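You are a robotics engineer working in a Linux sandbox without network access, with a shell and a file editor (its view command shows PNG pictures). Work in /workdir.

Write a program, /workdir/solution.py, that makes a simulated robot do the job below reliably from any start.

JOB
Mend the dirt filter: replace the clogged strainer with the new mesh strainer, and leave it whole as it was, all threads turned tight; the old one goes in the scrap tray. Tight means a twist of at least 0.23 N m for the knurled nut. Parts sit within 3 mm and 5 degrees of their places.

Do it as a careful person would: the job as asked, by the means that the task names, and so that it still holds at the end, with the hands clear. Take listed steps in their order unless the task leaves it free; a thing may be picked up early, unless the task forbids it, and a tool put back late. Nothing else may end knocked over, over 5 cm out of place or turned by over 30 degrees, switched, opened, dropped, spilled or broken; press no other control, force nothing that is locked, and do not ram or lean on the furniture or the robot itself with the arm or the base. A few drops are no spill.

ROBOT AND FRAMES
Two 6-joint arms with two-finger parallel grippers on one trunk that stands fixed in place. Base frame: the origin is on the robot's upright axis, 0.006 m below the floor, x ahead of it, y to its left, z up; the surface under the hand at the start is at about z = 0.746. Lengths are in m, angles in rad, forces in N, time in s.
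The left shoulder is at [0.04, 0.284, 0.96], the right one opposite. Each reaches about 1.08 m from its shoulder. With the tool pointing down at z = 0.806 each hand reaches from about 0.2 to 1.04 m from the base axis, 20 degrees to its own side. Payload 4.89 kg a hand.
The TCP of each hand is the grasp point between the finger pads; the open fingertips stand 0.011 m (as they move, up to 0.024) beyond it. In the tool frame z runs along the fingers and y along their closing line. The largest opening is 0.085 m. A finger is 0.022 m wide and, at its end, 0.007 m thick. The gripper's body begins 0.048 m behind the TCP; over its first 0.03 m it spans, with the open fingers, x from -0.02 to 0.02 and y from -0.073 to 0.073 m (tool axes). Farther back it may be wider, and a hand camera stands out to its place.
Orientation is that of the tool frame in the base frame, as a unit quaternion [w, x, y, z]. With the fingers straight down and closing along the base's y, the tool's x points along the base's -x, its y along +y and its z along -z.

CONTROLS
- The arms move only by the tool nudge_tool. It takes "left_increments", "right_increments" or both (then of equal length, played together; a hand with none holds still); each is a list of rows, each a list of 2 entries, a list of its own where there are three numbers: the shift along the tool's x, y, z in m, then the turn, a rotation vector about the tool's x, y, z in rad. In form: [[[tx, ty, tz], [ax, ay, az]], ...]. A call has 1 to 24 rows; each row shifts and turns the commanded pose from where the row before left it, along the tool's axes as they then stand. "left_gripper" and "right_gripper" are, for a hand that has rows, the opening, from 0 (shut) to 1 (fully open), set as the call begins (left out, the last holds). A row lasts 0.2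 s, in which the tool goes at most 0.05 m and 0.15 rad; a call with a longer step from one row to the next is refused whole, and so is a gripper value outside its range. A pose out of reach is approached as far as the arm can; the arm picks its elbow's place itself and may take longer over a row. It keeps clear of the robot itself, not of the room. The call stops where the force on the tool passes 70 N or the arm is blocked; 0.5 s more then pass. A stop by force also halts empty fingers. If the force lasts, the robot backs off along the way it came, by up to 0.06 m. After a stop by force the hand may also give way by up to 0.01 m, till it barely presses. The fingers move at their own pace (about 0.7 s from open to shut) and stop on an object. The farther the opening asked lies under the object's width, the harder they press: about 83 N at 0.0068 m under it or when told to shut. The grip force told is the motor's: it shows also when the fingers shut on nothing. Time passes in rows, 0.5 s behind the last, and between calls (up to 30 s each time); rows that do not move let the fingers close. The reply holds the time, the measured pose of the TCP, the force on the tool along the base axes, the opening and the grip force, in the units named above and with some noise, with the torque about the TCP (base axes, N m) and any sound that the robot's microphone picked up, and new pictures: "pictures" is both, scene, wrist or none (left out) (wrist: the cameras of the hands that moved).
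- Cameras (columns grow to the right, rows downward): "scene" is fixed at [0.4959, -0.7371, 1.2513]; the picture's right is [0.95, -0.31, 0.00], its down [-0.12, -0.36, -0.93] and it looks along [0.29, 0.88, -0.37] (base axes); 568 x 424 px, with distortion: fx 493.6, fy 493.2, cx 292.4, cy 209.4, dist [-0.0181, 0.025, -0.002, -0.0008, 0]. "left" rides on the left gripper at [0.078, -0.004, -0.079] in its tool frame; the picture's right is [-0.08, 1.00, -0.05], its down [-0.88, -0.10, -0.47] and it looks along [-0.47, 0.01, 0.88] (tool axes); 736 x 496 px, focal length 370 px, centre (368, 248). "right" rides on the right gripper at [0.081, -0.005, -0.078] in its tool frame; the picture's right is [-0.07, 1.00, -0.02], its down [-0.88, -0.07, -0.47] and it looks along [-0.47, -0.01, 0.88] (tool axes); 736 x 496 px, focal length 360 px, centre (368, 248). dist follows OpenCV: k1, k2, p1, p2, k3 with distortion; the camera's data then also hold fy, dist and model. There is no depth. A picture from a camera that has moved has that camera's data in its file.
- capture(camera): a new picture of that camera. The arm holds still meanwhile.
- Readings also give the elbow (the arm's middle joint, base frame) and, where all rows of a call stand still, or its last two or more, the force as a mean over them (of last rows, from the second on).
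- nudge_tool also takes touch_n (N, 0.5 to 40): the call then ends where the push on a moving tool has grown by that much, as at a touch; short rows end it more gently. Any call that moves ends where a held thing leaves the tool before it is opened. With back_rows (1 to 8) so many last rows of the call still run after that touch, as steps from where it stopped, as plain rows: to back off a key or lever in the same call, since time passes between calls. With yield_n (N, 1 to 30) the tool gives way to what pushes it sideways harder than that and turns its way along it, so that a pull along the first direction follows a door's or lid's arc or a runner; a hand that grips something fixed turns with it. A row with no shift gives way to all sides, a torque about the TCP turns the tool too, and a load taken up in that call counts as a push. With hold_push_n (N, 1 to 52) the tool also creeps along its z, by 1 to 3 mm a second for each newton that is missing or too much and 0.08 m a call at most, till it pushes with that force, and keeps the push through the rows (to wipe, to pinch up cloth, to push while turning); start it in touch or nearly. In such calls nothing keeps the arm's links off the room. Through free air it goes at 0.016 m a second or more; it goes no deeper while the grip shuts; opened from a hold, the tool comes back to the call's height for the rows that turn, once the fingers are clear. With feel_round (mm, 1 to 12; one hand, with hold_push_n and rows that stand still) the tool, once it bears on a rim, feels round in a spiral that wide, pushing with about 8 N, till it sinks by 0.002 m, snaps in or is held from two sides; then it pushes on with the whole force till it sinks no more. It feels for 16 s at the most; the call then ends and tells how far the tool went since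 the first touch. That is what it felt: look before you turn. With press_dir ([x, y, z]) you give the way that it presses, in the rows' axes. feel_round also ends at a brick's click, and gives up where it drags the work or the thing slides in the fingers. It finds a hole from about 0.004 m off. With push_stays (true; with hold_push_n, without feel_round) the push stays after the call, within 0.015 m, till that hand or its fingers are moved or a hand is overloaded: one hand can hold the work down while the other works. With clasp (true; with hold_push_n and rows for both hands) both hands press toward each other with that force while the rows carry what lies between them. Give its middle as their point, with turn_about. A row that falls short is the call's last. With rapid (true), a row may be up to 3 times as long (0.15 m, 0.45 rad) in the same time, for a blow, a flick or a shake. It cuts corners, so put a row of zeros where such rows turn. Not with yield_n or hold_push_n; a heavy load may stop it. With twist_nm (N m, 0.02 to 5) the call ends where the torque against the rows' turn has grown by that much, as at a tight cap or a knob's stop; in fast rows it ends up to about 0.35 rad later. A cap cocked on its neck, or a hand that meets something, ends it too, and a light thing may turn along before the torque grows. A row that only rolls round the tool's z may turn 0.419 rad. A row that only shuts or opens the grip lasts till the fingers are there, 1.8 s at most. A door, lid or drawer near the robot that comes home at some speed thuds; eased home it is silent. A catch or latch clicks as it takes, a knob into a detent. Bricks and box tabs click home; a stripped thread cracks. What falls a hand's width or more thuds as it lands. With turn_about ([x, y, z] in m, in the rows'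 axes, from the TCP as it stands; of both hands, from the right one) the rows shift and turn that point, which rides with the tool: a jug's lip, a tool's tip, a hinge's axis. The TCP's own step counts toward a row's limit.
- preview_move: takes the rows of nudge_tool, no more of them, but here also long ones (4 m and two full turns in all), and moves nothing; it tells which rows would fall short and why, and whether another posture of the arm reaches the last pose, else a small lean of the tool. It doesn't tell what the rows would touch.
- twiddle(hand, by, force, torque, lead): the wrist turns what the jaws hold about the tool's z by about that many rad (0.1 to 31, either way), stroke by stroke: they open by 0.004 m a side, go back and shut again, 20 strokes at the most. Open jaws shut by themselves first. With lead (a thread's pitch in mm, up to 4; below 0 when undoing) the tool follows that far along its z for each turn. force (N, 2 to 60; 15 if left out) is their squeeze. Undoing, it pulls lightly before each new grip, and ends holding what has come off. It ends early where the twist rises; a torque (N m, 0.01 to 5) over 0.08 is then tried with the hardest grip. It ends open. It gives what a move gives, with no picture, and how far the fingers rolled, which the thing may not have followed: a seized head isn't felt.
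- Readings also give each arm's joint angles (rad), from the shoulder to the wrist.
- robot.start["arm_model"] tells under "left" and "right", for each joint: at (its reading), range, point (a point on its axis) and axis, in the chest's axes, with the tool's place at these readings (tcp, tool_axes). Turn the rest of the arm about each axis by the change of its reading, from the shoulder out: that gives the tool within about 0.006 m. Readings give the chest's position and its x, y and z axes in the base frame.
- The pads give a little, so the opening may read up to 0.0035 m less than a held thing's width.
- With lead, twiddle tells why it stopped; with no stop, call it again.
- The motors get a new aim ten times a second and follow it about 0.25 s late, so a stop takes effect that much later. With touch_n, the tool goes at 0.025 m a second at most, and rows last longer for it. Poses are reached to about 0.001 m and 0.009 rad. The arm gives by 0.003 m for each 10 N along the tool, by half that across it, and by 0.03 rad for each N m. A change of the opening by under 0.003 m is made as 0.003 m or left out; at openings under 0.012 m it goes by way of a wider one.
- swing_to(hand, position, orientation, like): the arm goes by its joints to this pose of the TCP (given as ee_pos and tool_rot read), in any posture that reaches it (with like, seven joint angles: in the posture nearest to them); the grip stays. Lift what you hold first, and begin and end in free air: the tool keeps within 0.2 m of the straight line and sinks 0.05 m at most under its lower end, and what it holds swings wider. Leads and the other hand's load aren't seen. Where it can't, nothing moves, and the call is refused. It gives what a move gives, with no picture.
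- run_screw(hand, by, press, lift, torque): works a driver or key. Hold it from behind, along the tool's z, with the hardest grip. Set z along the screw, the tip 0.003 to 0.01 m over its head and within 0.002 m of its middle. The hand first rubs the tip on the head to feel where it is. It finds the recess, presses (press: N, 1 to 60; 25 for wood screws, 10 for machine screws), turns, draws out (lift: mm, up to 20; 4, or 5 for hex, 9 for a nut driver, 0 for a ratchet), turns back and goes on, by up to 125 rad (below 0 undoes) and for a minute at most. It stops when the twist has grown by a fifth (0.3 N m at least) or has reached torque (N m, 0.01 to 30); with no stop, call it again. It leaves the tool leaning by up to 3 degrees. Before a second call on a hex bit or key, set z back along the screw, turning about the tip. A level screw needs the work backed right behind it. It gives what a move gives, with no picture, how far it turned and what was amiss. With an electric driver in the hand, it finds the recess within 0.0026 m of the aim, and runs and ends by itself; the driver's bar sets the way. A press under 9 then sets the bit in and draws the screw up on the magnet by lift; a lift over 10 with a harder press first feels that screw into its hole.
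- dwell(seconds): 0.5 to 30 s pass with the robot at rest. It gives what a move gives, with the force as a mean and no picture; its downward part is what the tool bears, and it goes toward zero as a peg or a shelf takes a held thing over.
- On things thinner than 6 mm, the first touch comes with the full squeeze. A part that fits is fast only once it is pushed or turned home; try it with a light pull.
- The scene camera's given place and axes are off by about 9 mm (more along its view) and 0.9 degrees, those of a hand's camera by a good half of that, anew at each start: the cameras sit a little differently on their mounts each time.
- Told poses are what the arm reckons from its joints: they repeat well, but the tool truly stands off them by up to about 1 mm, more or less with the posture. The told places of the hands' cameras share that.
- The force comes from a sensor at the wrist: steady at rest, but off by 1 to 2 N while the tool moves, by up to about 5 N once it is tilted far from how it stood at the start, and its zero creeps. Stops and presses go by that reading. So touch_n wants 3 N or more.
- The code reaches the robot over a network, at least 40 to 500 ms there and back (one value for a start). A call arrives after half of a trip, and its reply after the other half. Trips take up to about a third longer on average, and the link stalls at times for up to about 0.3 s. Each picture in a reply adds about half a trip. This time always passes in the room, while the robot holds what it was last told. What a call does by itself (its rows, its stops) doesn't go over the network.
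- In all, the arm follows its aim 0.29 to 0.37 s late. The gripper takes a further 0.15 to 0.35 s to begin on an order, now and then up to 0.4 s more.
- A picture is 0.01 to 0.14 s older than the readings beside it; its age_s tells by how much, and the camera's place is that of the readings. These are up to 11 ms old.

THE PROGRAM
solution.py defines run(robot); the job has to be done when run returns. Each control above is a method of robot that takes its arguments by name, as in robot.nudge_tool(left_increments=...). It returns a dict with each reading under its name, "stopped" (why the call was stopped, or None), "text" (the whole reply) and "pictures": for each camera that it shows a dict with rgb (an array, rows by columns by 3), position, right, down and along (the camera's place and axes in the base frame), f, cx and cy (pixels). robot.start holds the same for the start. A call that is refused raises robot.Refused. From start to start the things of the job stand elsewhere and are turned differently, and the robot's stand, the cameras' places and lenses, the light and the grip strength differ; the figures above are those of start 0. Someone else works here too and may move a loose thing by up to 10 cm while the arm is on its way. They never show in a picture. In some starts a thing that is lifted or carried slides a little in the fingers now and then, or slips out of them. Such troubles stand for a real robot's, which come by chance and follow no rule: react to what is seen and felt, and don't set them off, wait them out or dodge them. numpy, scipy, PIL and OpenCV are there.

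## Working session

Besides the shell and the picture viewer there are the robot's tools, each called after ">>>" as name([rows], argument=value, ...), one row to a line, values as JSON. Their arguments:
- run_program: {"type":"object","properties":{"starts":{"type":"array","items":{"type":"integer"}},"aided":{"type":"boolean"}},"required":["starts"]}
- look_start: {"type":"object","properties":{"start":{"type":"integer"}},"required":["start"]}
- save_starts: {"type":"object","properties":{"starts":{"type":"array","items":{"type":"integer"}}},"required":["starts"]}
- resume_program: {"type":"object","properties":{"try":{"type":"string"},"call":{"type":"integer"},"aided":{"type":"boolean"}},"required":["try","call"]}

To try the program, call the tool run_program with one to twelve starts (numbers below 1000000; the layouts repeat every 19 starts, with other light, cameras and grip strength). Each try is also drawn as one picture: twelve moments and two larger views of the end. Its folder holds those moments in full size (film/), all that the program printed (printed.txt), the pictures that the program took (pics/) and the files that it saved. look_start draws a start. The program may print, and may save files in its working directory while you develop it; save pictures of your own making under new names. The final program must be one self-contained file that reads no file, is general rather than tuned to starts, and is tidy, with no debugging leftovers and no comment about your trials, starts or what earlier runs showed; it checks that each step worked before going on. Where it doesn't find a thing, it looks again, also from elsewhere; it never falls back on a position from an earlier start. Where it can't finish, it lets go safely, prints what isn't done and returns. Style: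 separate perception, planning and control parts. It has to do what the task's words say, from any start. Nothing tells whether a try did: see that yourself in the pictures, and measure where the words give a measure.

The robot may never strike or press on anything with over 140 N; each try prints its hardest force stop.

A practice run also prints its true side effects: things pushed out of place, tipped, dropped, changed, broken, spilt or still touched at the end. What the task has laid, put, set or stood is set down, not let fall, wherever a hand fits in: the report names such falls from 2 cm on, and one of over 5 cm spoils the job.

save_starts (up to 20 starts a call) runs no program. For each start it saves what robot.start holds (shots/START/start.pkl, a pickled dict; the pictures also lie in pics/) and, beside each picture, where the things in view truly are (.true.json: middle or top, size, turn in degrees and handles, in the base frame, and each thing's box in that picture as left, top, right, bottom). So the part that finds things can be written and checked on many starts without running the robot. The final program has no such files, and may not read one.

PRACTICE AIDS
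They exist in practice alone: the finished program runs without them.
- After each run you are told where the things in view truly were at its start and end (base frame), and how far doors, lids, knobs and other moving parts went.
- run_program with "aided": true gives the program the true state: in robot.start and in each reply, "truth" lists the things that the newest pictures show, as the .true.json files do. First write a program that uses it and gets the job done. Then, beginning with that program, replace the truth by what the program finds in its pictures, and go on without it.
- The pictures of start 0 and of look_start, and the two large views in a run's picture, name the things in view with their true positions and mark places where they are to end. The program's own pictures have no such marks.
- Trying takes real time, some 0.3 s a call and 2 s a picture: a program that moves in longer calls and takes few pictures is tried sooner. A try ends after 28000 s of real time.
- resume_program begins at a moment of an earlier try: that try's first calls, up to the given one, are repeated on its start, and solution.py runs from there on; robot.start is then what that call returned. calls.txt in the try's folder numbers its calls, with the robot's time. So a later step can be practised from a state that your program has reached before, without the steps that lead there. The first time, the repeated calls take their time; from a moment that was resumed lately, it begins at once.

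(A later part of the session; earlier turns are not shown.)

View /workdir/pics/m_scene0.png

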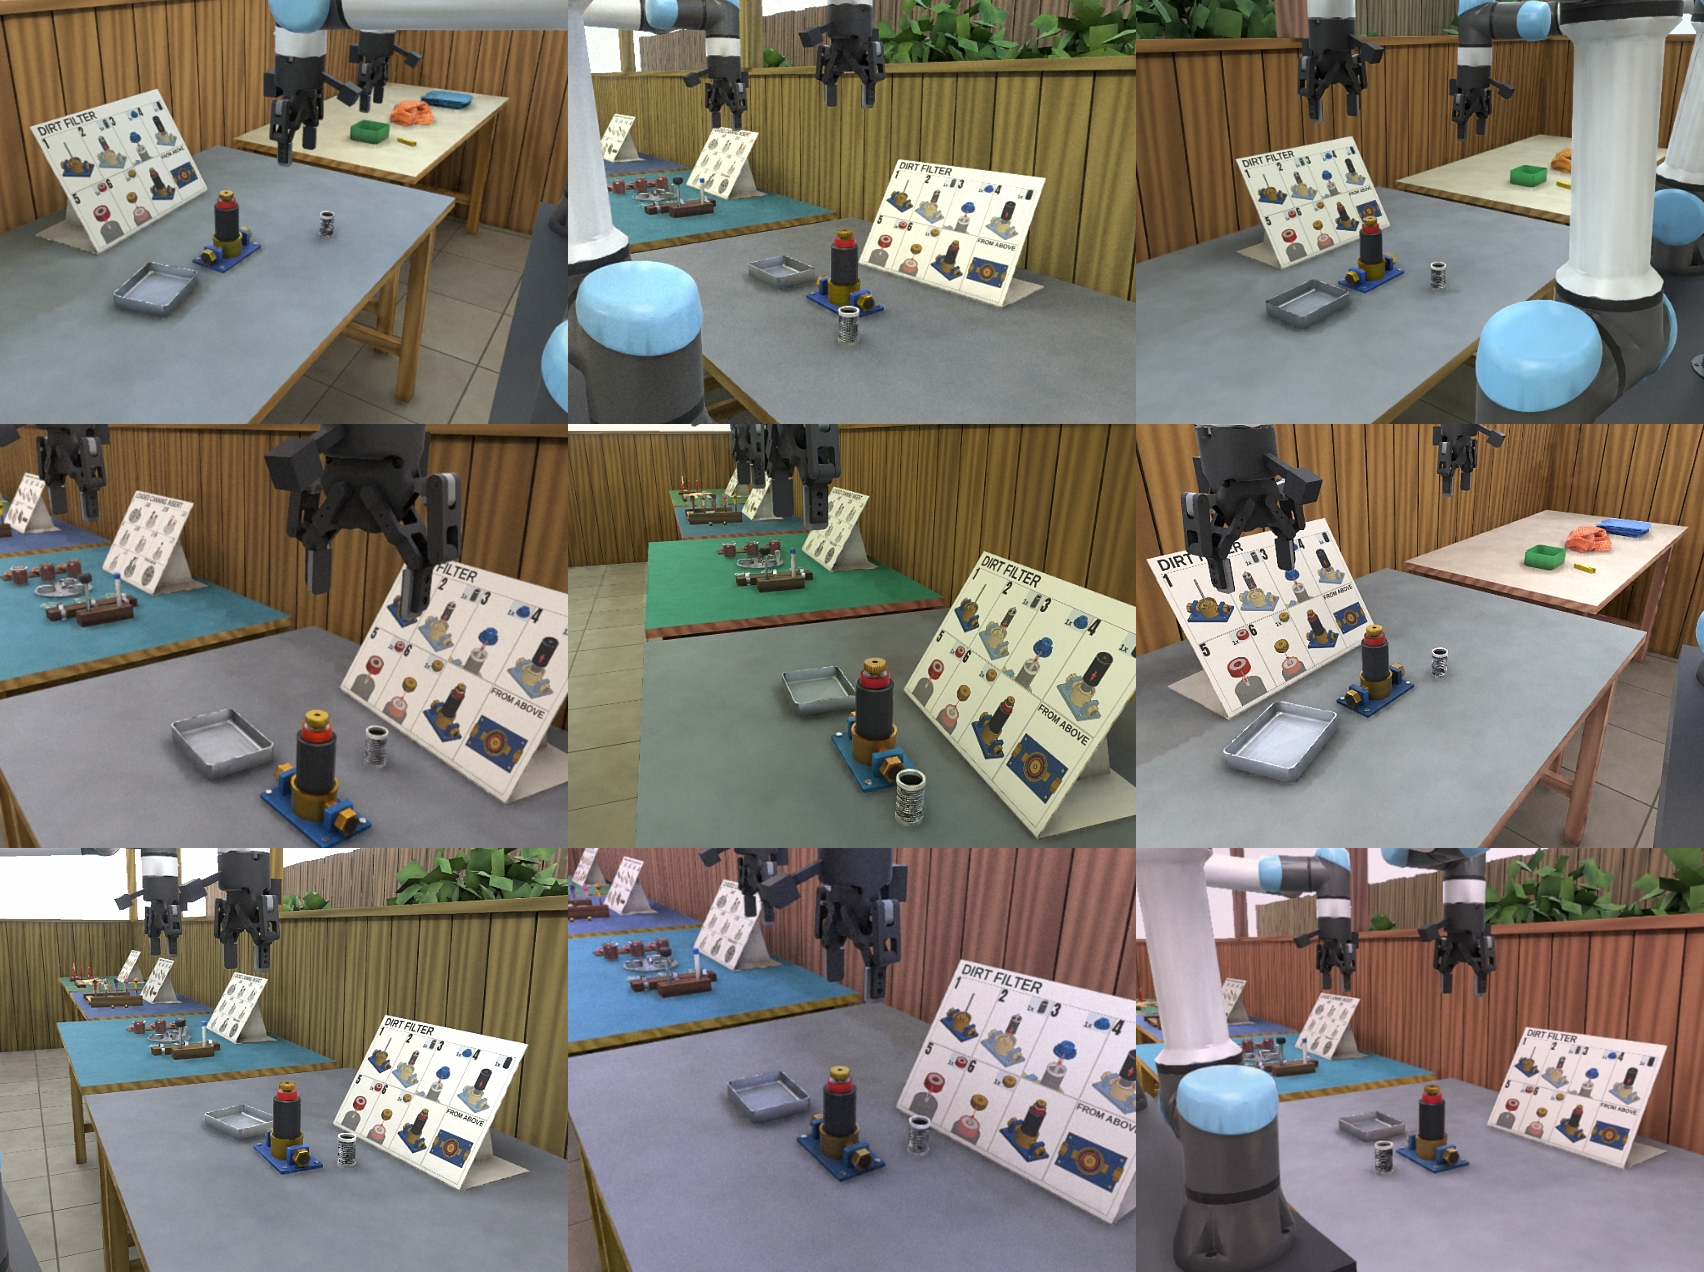

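View /workdir/pics/m_scene1.png

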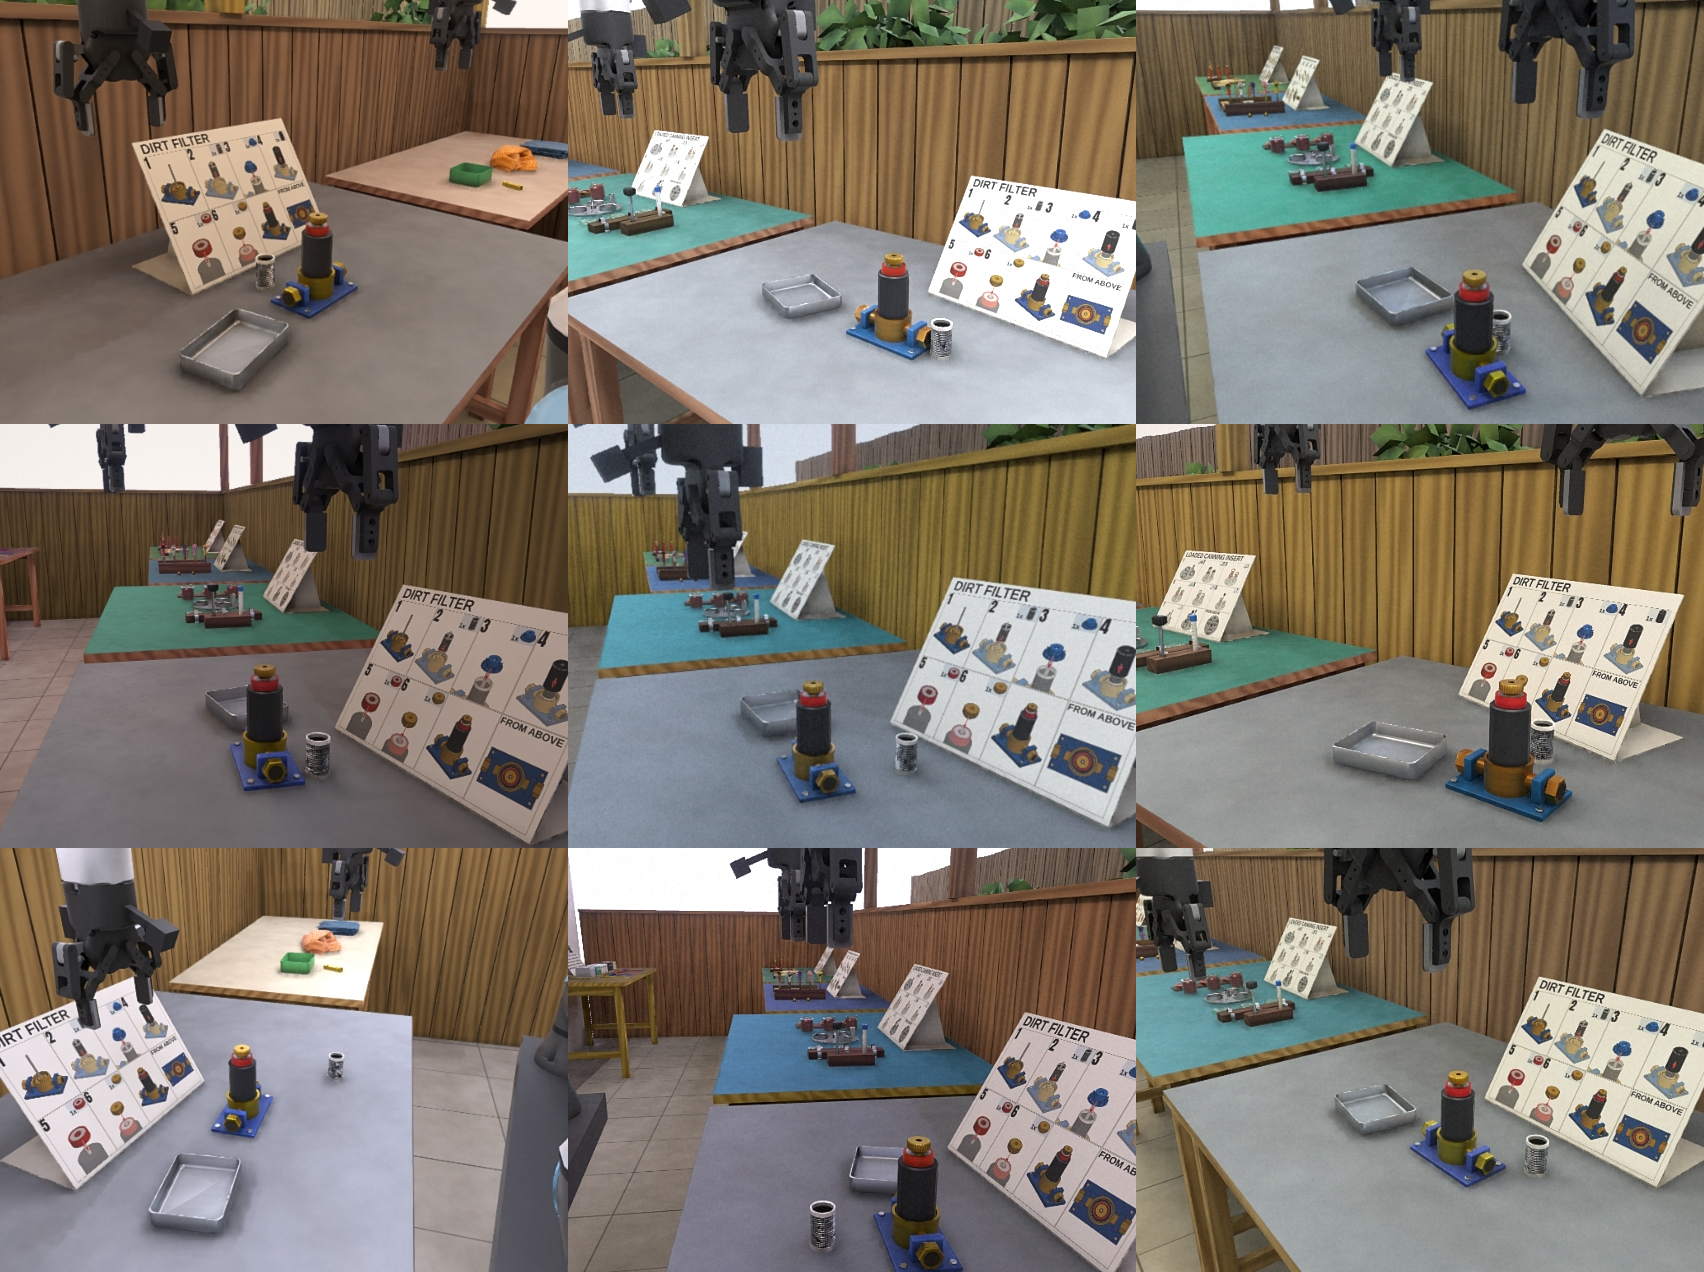

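View /workdir/pics/m_right1.png

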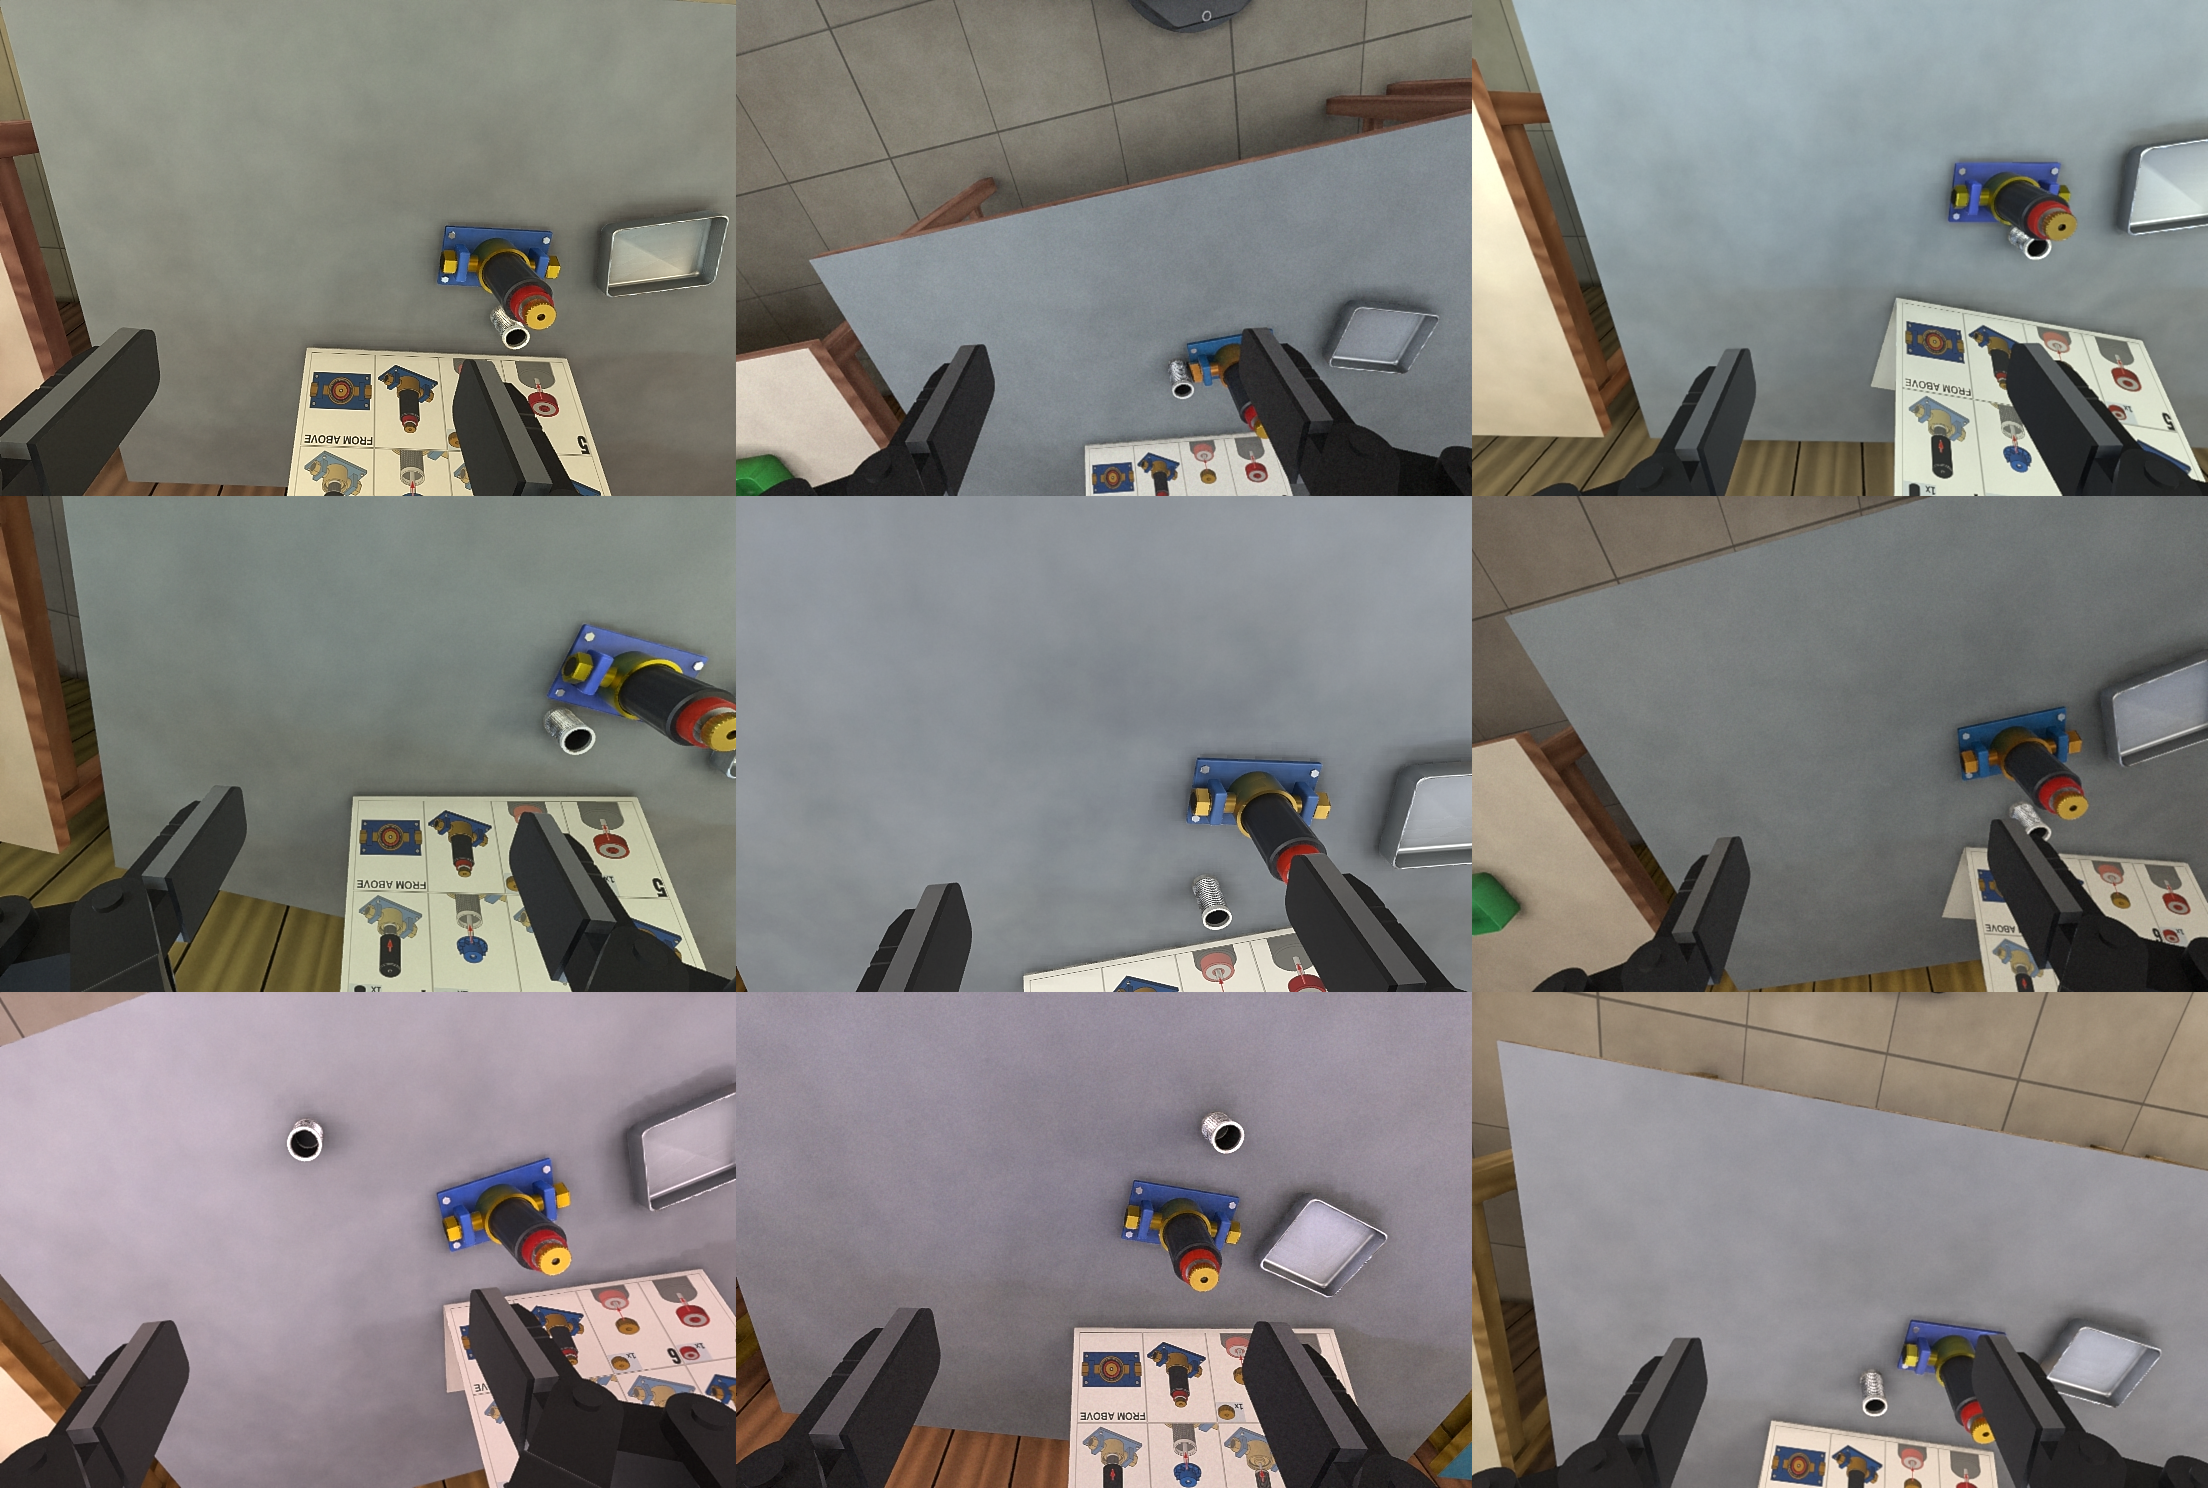

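```bash
cd /workdir; mkdir -p dev; cat > dev/base.py <<'E'
import numpy as np, cv2, pickle
from scipy.spatial.transform import Rotation as Rot

def down(yaw=0.0):
    return Rot.from_euler('z', yaw).as_matrix() @ np.diag([-1.0, 1.0, -1.0])

class Arm:
    def __init__(s, robot, side):
        s.robot, s.side = robot, side
        s.take(robot.start)
    def take(s, r):
        s.r = r
        s.p = np.array(r[s.side + '_ee_pos'], float)
        w, x, y, z = r[s.side + '_tool_rot']
        s.R = Rot.from_quat([x, y, z, w]).as_matrix()
        s.f = np.array(r[s.side + '_force']); s.t = np.array(r[s.side + '_torque'])
        s.gap = r[s.side + '_finger_gap']; s.grip = r[s.side + '_grip_force']
        return r
    def say(s, tag):
        e = Rot.from_matrix(s.R @ down().T).as_euler('xyz', degrees=True)
        extra=[l for l in s.r['text'].split('\n') if not l.startswith(('left_','right_','chest','time','truth'))]
        print(tag, 't', s.r['time'], 'p', s.p.round(4), 'e', e.round(1), 'f', s.f, 'tq', s.t, 'gap', s.gap, s.grip, 'j6', s.r[s.side+'_joint angles'][-1], s.r['stopped'], [x[:300] for x in extra])
    def rows(s, rows, grip=None, **kw):
        kw[s.side + '_increments'] = [[list(map(float, a)), list(map(float, b))] for a, b in rows]
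        if grip is not None: kw[s.side + '_gripper'] = float(np.clip(grip / 0.085, 0, 1))
        return s.take(s.robot.nudge_tool(**kw))
    def plan(s, p, R=None, step=0.04, turn=0.14):
        R = s.R if R is None else R
        d = np.array(p) - s.p
        rv = Rot.from_matrix(s.R.T @ R).as_rotvec()
        n = int(max(1, np.ceil(np.linalg.norm(d) / step), np.ceil(np.linalg.norm(rv) / turn)))
        return [((s.R @ Rot.from_rotvec(rv * i / n).as_matrix()).T @ d / n, rv / n) for i in range(n)]
    def go(s, p, R=None, step=0.04, grip=None, **kw):
        rows = s.plan(p, R, step)
        while len(rows) > 24:
            s.rows(rows[:24], grip); rows = rows[24:]
        return s.rows(rows, grip, **kw)
    def jaw(s, g, **kw):
        return s.rows([([0,0,0],[0,0,0])], g, **kw)
    def pic(s):
        r = s.robot.capture(camera=s.side)
        return r

def truth(r):
    return {t['name']: t for t in r['truth'] if 'centre' in t}
E
cat dev/base.py > solution.py; cat >> solution.py <<'E'
def run(robot):
    a = Arm(robot, 'right')
    print(robot.start['truth'])
    T = truth(robot.start)
    print(robot.start['pictures']['right'].keys())
    c = np.array(T['knurled nut']['centre'])
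    a.go([c[0], c[1], 1.05], down(0)); a.say('over')
    r = a.pic(); print(r.keys()); print(r['text'])
    a.go([c[0], c[1], 0.96], down(0)); a.say('over'); a.pic()
    a.go([c[0], c[1], 1.05], down(0))
    R = Rot.from_euler('y', -0.5).as_matrix() @ down(0)
    for y in (0.03, -0.10):
        a.go([0.90, y, 0.99], R); a.say('leaf'); a.pic()
    a.go([0.90, -0.10, 0.92], R); a.say('leaf'); a.pic()
    a.go([0.85, -0.1, 1.05], R)
E
```

```text
(no output)
```

>>> run_program(starts=[0], aided=true)

```text
start 0: the program ran to its end; ended at 13 s after 12 calls; force stops 0; side effects: none; picture: runs/002_start0/film.png
truly, at the start (base frame, m): mesh strainer middle [0.69, -0.218, 0.778], turned 155.0 degrees; filter bowl middle [0.774, 0.0, 0.837], turned -81.0 degrees; magnet ring middle [0.774, 0.0, 0.89], turned -81.0 degrees; knurled nut middle [0.774, 0.0, 0.906], turned -81.0 degrees; scrap tray top [0.757, 0.212, 0.75], turned -71.0 degrees; scrap tray middle [0.757, 0.212, 0.761], turned -71.0 degrees
truly, at the end (base frame, m): mesh strainer middle [0.69, -0.218, 0.778], turned 155.0 degrees; filter bowl middle [0.774, 0.0, 0.837], turned -81.0 degrees; magnet ring middle [0.774, 0.0, 0.89], turned -81.0 degrees; knurled nut middle [0.774, 0.0, 0.906], turned -81.0 degrees; scrap tray top [0.757, 0.212, 0.75], turned -71.0 degrees; leaflet middle [1.089, -0.043, 0.884], turned -94.0 degrees; scrap tray middle [0.757, 0.212, 0.761], turned -71.0 degrees
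[{'name': 'mesh strainer', 'centre': [0.69, -0.218, 0.778], 'size': [0.038, 0.038, 0.064], 'yaw': 155.0, 'tilt': 0, 'foot_top_z': [0.746, 0.81]}, {'name': 'filter bowl', 'centre': [0.774, 0.0, 0.837], 'size': [0.06, 0.06, 0.09], 'yaw': -81.0, 'tilt': 0, 'foot_top_z': [0.793, 0.882]}, {'name': 'magnet ring', 'centre': [0.774, 0.0, 0.89], 'size': [0.045, 0.045, 0.015], 'yaw': -81.0, 'tilt': 0, 'foot_top_z': [0.882, 0.897]}, {'name': 'knurled nut', 'centre': [0.774, 0.0, 0.906], 'size': [0.034, 0.034, 0.017], 'yaw': -81.0, 'tilt': 0, 'foot_top_z': [0.897, 0.914]}, {'name': 'scrap tray', 'top': [0.757, 0.212, 0.75], 'size': [0.137, 0.118], 'yaw': -71.0}, {'name': 'scrap tray', 'centre': [0.757, 0.212, 0.761], 'size': [0.147, 0.129, 0.031], 'yaw': -71.0, 'tilt': 0, 'foot_top_z': [0.746, 0.777]}]
dict_keys(['position', 'right', 'down', 'along', 'f', 'cx', 'cy', 'age_s', 'rgb'])
over t 3.4 p [0.7741 0.     1.0506] e [ 0.1 -0.1 -0.1] f [-0.1  0.4 -0.3] tq [-0.06 -0.02  0.  ] gap 0.0853 0.0 j6 0.37 None ["right joints allow a turn about the tool's z of: [2.618, -3.316]"]
dict_keys(['stopped', 'text', 'taken', 'truth', 'pictures'])
taken
over t 5.6 p [7.733e-01 2.000e-04 9.592e-01] e [ 0.1 -0.1 -0.1] f [0.2 0.5 0.6] tq [-0.05  0.04  0.01] gap 0.0853 0.0 j6 0.37 None ["right joints allow a turn about the tool's z of: [2.618, -3.316]"]
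leaf t 8.5 p [0.8998 0.0298 0.9906] e [  0.3 -28.2  -0.3] f [-0.3  0.  -0.1] tq [ 0.01 -0.02  0.04] gap 0.0853 0.1 j6 0.358 None ["right joints allow a turn about the tool's z of: [2.618, -3.316]"]
leaf t 10.1 p [ 0.9003 -0.0996  0.9893] e [  0.1 -29.1  -0. ] f [0.7 0.2 0. ] tq [-0.03  0.13  0.02] gap 0.0853 0.0 j6 0.216 None ["right joints allow a turn about the tool's z of: [2.793, -3.142]"]
leaf t 11.2 p [ 0.8999 -0.1007  0.9201] e [ -0.1 -28.5   0. ] f [0.4 0.1 0.2] tq [0.01 0.09 0.03] gap 0.0853 0.0 j6 0.215 None ["right joints allow a turn about the tool's z of: [2.793, -3.142]"]
```

```bash
cd /workdir; ls -R runs/002_start0 | head -60; cat runs/002_start0/calls.txt | cut -c1-200; cat > mont.py <<'E'
import sys
from PIL import Image
# usage: mont.py out cols scale [crop=l,t,r,b] files...
out,cols,sc=sys.argv[1],int(sys.argv[2]),float(sys.argv[3]); fs=sys.argv[4:]; crop=None
if fs[0].startswith('crop='): crop=tuple(map(int,fs[0][5:].split(','))); fs=fs[1:]
ims=[Image.open(f).convert('RGB') for f in fs]
if crop: ims=[i.crop(crop) for i in ims]
ims=[i.resize((int(i.size[0]*sc),int(i.size[1]*sc)),Image.BICUBIC) for i in ims]
w,h=max(i.size[0] for i in ims),max(i.size[1] for i in ims)
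M=Image.new('RGB',(cols*w,-(-len(ims)//cols)*h))
for i,im in enumerate(ims): M.paste(im,((i%cols)*w,(i//cols)*h))
M.save(out)
E
python3 mont.py pics/a.png 2 1.2 $(ls runs/002_start0/pics/*right.png | tail -4)
```

```text
runs/002_start0:
calls.txt
film
film.png
pics
printed.txt
solution.py

runs/002_start0/film:
00_0s.png
01_0s.png
02_6s.png
03_6s.png
04_6s.png
05_6s.png
06_11s.png
07_11s.png
08_11s.png
09_11s.png
10_13s.png
11_13s.png

runs/002_start0/pics:
000_left.json
000_left.png
000_right.json
000_right.png
000_scene.json
000_scene.png
002_right.json
002_right.png
005_right.json
005_right.png
008_right.json
008_right.png
010_right.json
010_right.png
013_right.json
013_right.png
1 3.4 s nudge_tool
2 3.5 s capture
3 5.6 s nudge_tool
4 5.7 s capture
5 7.0 s nudge_tool
6 8.5 s nudge_tool
7 8.6 s capture
8 10.1 s nudge_tool
9 10.1 s capture
10 11.2 s nudge_tool
11 11.3 s capture
12 12.8 s nudge_tool
```

View /workdir/pics/a.png

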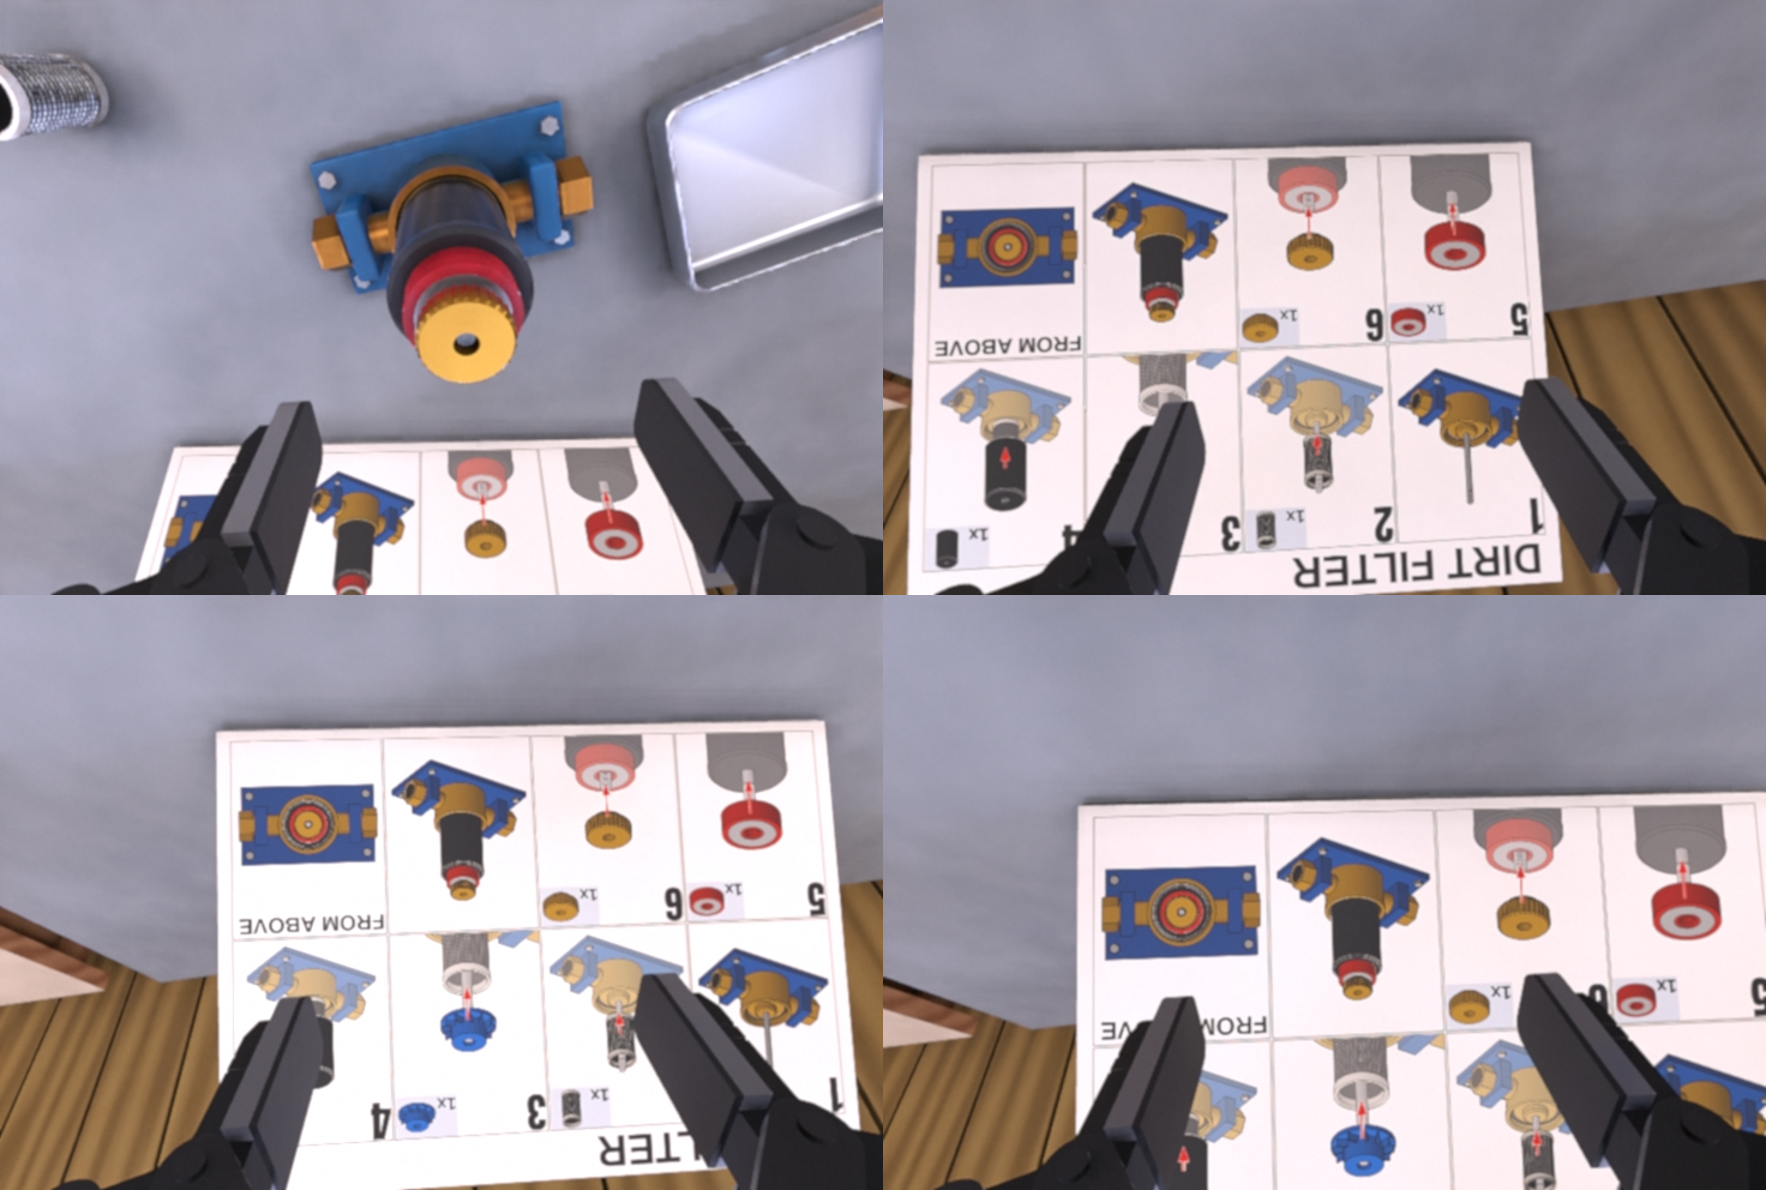

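```bash
cd /workdir; cat dev/base.py > solution.py; cat >> solution.py <<'E'
def show(r):
    for n,t in truth(r).items():
        if n not in('leaflet','scrap tray'): print('    ',n,t['centre'],t['size'],t['yaw'],t['tilt'],t['foot_top_z'])
def run(robot):
    a = Arm(robot, 'right')
    T = truth(robot.start)
    c = np.array(T['knurled nut']['centre']); x,y=c[:2]
    D=down(0)
    a.go([x, y, 1.0], D, grip=0.06)
    a.go([x, y, 0.919], D, step=0.02); a.say('at nut'); a.pic()
    a.jaw(0.030); a.say('grip'); show(a.pic()); robot.capture(camera='scene')
    for i in range(4):
        a.take(robot.twiddle(hand='right', by=-6.28, force=20, lead=-1.5, torque=1.0)); a.say('tw'); r=a.pic(); show(r)
        print({k:v for k,v in a.r.items() if not k.startswith(('left','right','chest','text','truth','pict'))})
E
```

```text
(no output)
```

>>> run_program(starts=[0], aided=true)

```text
start 0: the program ran to its end; ended at 166 s after 14 calls; force stops 0; side effects: the hand isn't clear of df magnet; picture: runs/003_start0/film.png
truly, at the start (base frame, m): mesh strainer middle [0.69, -0.218, 0.778], turned 155.0 degrees; filter bowl middle [0.774, 0.0, 0.837], turned -81.0 degrees; magnet ring middle [0.774, 0.0, 0.89], turned -81.0 degrees; knurled nut middle [0.774, 0.0, 0.906], turned -81.0 degrees; scrap tray top [0.757, 0.212, 0.75], turned -71.0 degrees; scrap tray middle [0.757, 0.212, 0.761], turned -71.0 degrees
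truly, at the end (base frame, m): mesh strainer middle [0.69, -0.218, 0.778], turned 155.0 degrees; filter bowl middle [0.774, 0.0, 0.837], turned -81.0 degrees; magnet ring middle [0.774, 0.0, 0.89], turned -80.0 degrees; knurled nut middle [0.774, 0.0, 0.911], turned -76.0 degrees; scrap tray top [0.757, 0.212, 0.75], turned -71.0 degrees; scrap tray middle [0.757, 0.212, 0.761], turned -71.0 degrees; leaflet middle [1.089, -0.043, 0.884], turned -94.0 degrees
7] [0.06, 0.06, 0.09] -81.0 0 [0.793, 0.882]
     magnet ring [0.774, 0.0, 0.89] [0.045, 0.045, 0.015] -81.0 0 [0.882, 0.897]
     knurled nut [0.774, 0.0, 0.906] [0.034, 0.034, 0.017] -80.0 0 [0.897, 0.914]
tw t 44.4 p [7.735e-01 2.000e-04 9.224e-01] e [-0.2 -0.6  0.6] f [0.3 0.1 0.1] tq [-0.02  0.04  0.01] gap 0.05 0.0 j6 0.361 None ['fingers rolled: -6.283', 'strokes: 4']
     mesh strainer [0.69, -0.218, 0.778] [0.038, 0.038, 0.064] 155.0 0 [0.746, 0.81]
     filter bowl [0.774, 0.0, 0.837] [0.06, 0.06, 0.09] -81.0 0 [0.793, 0.882]
     magnet ring [0.774, 0.0, 0.89] [0.045, 0.045, 0.015] -80.0 0 [0.882, 0.897]
     knurled nut [0.774, 0.0, 0.907] [0.034, 0.034, 0.017] -78.0 0 [0.899, 0.916]
{'stopped': None, 'time': 44.4, 'fingers rolled': -6.283, 'strokes': 4}
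tw t 84.8 p [ 7.733e-01 -1.000e-04  9.240e-01] e [ 0.1 -0.7  0.3] f [-0.1  0.6 -0.4] tq [-0.07 -0.01  0.01] gap 0.05 0.1 j6 0.365 None ['fingers rolled: -6.283', 'strokes: 4']
     mesh strainer [0.69, -0.218, 0.778] [0.038, 0.038, 0.064] 155.0 0 [0.746, 0.81]
     filter bowl [0.774, 0.0, 0.837] [0.06, 0.06, 0.09] -81.0 0 [0.793, 0.882]
     magnet ring [0.774, 0.0, 0.89] [0.045, 0.045, 0.015] -80.0 0 [0.882, 0.897]
     knurled nut [0.774, 0.0, 0.909] [0.034, 0.034, 0.017] -77.0 0 [0.9, 0.917]
{'stopped': None, 'time': 84.8, 'fingers rolled': -6.283, 'strokes': 4}
tw t 124.8 p [7.739e-01 1.000e-04 9.259e-01] e [ 0.1 -0.9  0.1] f [ 0.1  0.1 -0.2] tq [-0.02  0.02  0.  ] gap 0.0487 0.2 j6 0.368 None ['fingers rolled: -6.283', 'strokes: 4']
     mesh strainer [0.69, -0.218, 0.778] [0.038, 0.038, 0.064] 155.0 0 [0.746, 0.81]
     filter bowl [0.774, 0.0, 0.837] [0.06, 0.06, 0.09] -81.0 0 [0.793, 0.882]
     magnet ring [0.774, 0.0, 0.89] [0.045, 0.045, 0.015] -80.0 0 [0.882, 0.897]
     knurled nut [0.774, 0.0, 0.91] [0.034, 0.034, 0.017] -76.0 0 [0.901, 0.918]
{'stopped': None, 'time': 124.8, 'fingers rolled': -6.283, 'strokes': 4}
tw t 165.7 p [7.735e-01 1.000e-04 9.271e-01] e [ 0.3 -0.8 -0.6] f [-0.2  0.5 -0.2] tq [-0.06 -0.02  0.  ] gap 0.0487 0.1 j6 0.379 None ['fingers rolled: -6.283', 'strokes: 4']
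     mesh strainer [0.69, -0.218, 0.778] [0.038, 0.038, 0.064] 155.0 0 [0.746, 0.81]
     filter bowl [0.774, 0.0, 0.837] [0.06, 0.06, 0.09] -81.0 0 [0.793, 0.882]
     magnet ring [0.774, 0.0, 0.89] [0.045, 0.045, 0.015] -80.0 0 [0.882, 0.897]
     knurled nut [0.774, 0.0, 0.911] [0.034, 0.034, 0.017] -76.0 0 [0.903, 0.92]
{'stopped': None, 'time': 165.7, 'fingers rolled': -6.283, 'strokes': 4}
```

```bash
cd /workdir; head -8 runs/003_start0/printed.txt; cat >> dev/base.py <<'E'
def show(r, only=None):
    for n,t in truth(r).items():
        if n not in('leaflet','scrap tray') and (only is None or any(o in n for o in only)): print('    ',n,t['centre'],t['size'],t['yaw'],t['tilt'],t['foot_top_z'])
E
cat dev/base.py > solution.py; cat >> solution.py <<'E'
def run(robot):
    a = Arm.__new__(Arm); a.robot=robot; a.side='right'; a.take(robot.dwell(seconds=0.5))
    for i in range(10):
        a.take(robot.twiddle(hand='right', by=-3.14, force=20, lead=-1.5)); a.say('tw'); r=a.pic(); show(r,['nut'])
        if a.r['stopped'] or a.gap<0.04: break
    print(a.r['text'])
    robot.capture(camera='scene')
E
```

```text
at nut t 4.2 p [ 7.746e-01 -6.000e-04  9.193e-01] e [ 0.1 -0.1 -0.1] f [ 0.  -0.2  0.6] tq [ 0.04 -0.01  0.01] gap 0.0605 0.1 j6 0.368 None ["right joints allow a turn about the tool's z of: [2.618, -3.316]"]
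grip t 6.6 p [7.743e-01 1.000e-04 9.205e-01] e [ 0.  -0.2 -0.1] f [0.4 0.8 2.4] tq [ 0.31  0.18 -0.05] gap 0.0336 30.9 j6 0.372 None ["right joints allow a turn about the tool's z of: [2.618, -3.316]"]
     mesh strainer [0.69, -0.218, 0.778] [0.038, 0.038, 0.064] 155.0 0 [0.746, 0.81]
     filter bowl [0.774, 0.0, 0.837] [0.06, 0.06, 0.09] -81.0 0 [0.793, 0.882]
     magnet ring [0.774, 0.0, 0.89] [0.045, 0.045, 0.015] -81.0 0 [0.882, 0.897]
     knurled nut [0.774, 0.0, 0.906] [0.034, 0.034, 0.017] -80.0 0 [0.897, 0.914]
tw t 44.4 p [7.735e-01 2.000e-04 9.224e-01] e [-0.2 -0.6  0.6] f [0.3 0.1 0.1] tq [-0.02  0.04  0.01] gap 0.05 0.0 j6 0.361 None ['fingers rolled: -6.283', 'strokes: 4']
     mesh strainer [0.69, -0.218, 0.778] [0.038, 0.038, 0.064] 155.0 0 [0.746, 0.81]
```

>>> resume_program(try="003_start0", call=14, aided=true)

```text
start 0: the program ran to its end; ended at 265 s after 8 calls; force stops 0; side effects: the hand isn't clear of df magnet; picture: runs/004_start0/film.png
truly, at the start (base frame, m): mesh strainer middle [0.69, -0.218, 0.778], turned 155.0 degrees; filter bowl middle [0.774, 0.0, 0.837], turned -81.0 degrees; magnet ring middle [0.774, 0.0, 0.89], turned -81.0 degrees; knurled nut middle [0.774, 0.0, 0.906], turned -81.0 degrees; scrap tray top [0.757, 0.212, 0.75], turned -71.0 degrees; scrap tray middle [0.757, 0.212, 0.761], turned -71.0 degrees
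truly, at the end (base frame, m): mesh strainer middle [0.69, -0.218, 0.778], turned 155.0 degrees; filter bowl middle [0.774, 0.0, 0.837], turned -81.0 degrees; magnet ring middle [0.774, 0.0, 0.89], turned -80.0 degrees; knurled nut middle [0.774, 0.0, 0.913], turned 97.0 degrees; scrap tray top [0.757, 0.212, 0.75], turned -71.0 degrees; scrap tray middle [0.757, 0.212, 0.761], turned -71.0 degrees; leaflet middle [1.089, -0.043, 0.884], turned -94.0 degrees
tw t 191.9 p [ 7.738e-01 -1.000e-04  9.280e-01] e [ 0.5 -1.4 -1. ] f [0.  0.5 0.1] tq [-0.06  0.01  0.  ] gap 0.0487 0.0 j6 0.387 None ['fingers rolled: -3.142', 'strokes: 3']
     knurled nut [0.774, 0.0, 0.912] [0.034, 0.034, 0.017] 103.0 0 [0.903, 0.92]
tw t 216.3 p [ 7.733e-01 -2.000e-04  9.285e-01] e [ 0.8 -2.2 -0.9] f [ 0.   0.5 -0.3] tq [-0.05  0.    0.01] gap 0.0487 0.0 j6 0.386 None ['fingers rolled: -3.142', 'strokes: 3']
     knurled nut [0.774, 0.0, 0.913] [0.034, 0.034, 0.017] -76.0 0 [0.904, 0.921]
tw t 265.3 p [ 7.724e-01 -1.000e-04  9.310e-01] e [ 0.5 -2.  -4.9] f [ 0.3  0.3 -0.4] tq [-0.03  0.04  0.  ] gap 0.0491 0.1 j6 0.459 it turns too hard, or the strokes slip, at about 1.78 N m ['fingers rolled: -3.107', 'strokes: 6', 'stopped: it turns too hard, or the strokes slip, at about 1.78 N m']
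     knurled nut [0.774, 0.0, 0.913] [0.034, 0.034, 0.017] 97.0 0 [0.904, 0.921]
time: 265.3
left_ee_pos: [0.5171, 0.2151, 1.1243]
left_tool_rot: [-0.002, -0.003, 1.0, -0.003]
left_force: [-0.1, 0.0, 0.5]
left_mean force: [-0.1, 0.03, 0.48]
left_torque: [-0.01, -0.06, 0.02]
left_finger_gap: 0.0853
left_grip_force: 0.1
left_joint angles: [0.147, -0.021, 0.0, 1.637, 1.614, 1.564, 0.152]
left_elbow: [0.0499, 0.414, 1.3849]
right_ee_pos: [0.7724, -0.0001, 0.931]
right_tool_rot: [0.018, 0.043, 0.999, 0.004]
right_force: [0.3, 0.3, -0.4]
right_mean force: [0.24, 0.4, -0.36]
right_torque: [-0.03, 0.04, 0.0]
right_finger_gap: 0.0491
right_grip_force: 0.1
right_joint angles: [0.372, 0.859, 0.0, 0.887, 1.782, 1.58, 0.459]
right_elbow: [0.357, -0.296, 1.238]
chest position: [0.0001, -0.0, 0.9602]
chest axes: [[1.0, 0.0, 0.0], [0.0, 1.0, 0.0], [0.0, 0.0, 1.0]]
fingers rolled: -3.107
strokes: 6
stopped: it turns too hard, or the strokes slip, at about 1.78 N m
```

```bash
cd /workdir; ls runs/004_start0/pics runs/004_start0/film; python3 mont.py pics/a.png 2 1.0 $(ls runs/004_start0/pics/*right.png | tail -1) $(ls runs/004_start0/pics/*scene.png | tail -1) $(ls runs/003_start0/pics/*right.png | sed -n 3p) $(ls runs/004_start0/film/* | tail -1)
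```

```text
runs/004_start0/film:
00_0s.png
01_7s.png
02_44s.png
03_85s.png
04_125s.png
05_166s.png
06_166s.png
07_192s.png
08_216s.png
09_265s.png
10_265s.png
11_265s.png

runs/004_start0/pics:
020_right.json
020_right.png
024_right.json
024_right.png
027_right.json
027_right.png
030_right.json
030_right.png
031_scene.json
031_scene.png
```

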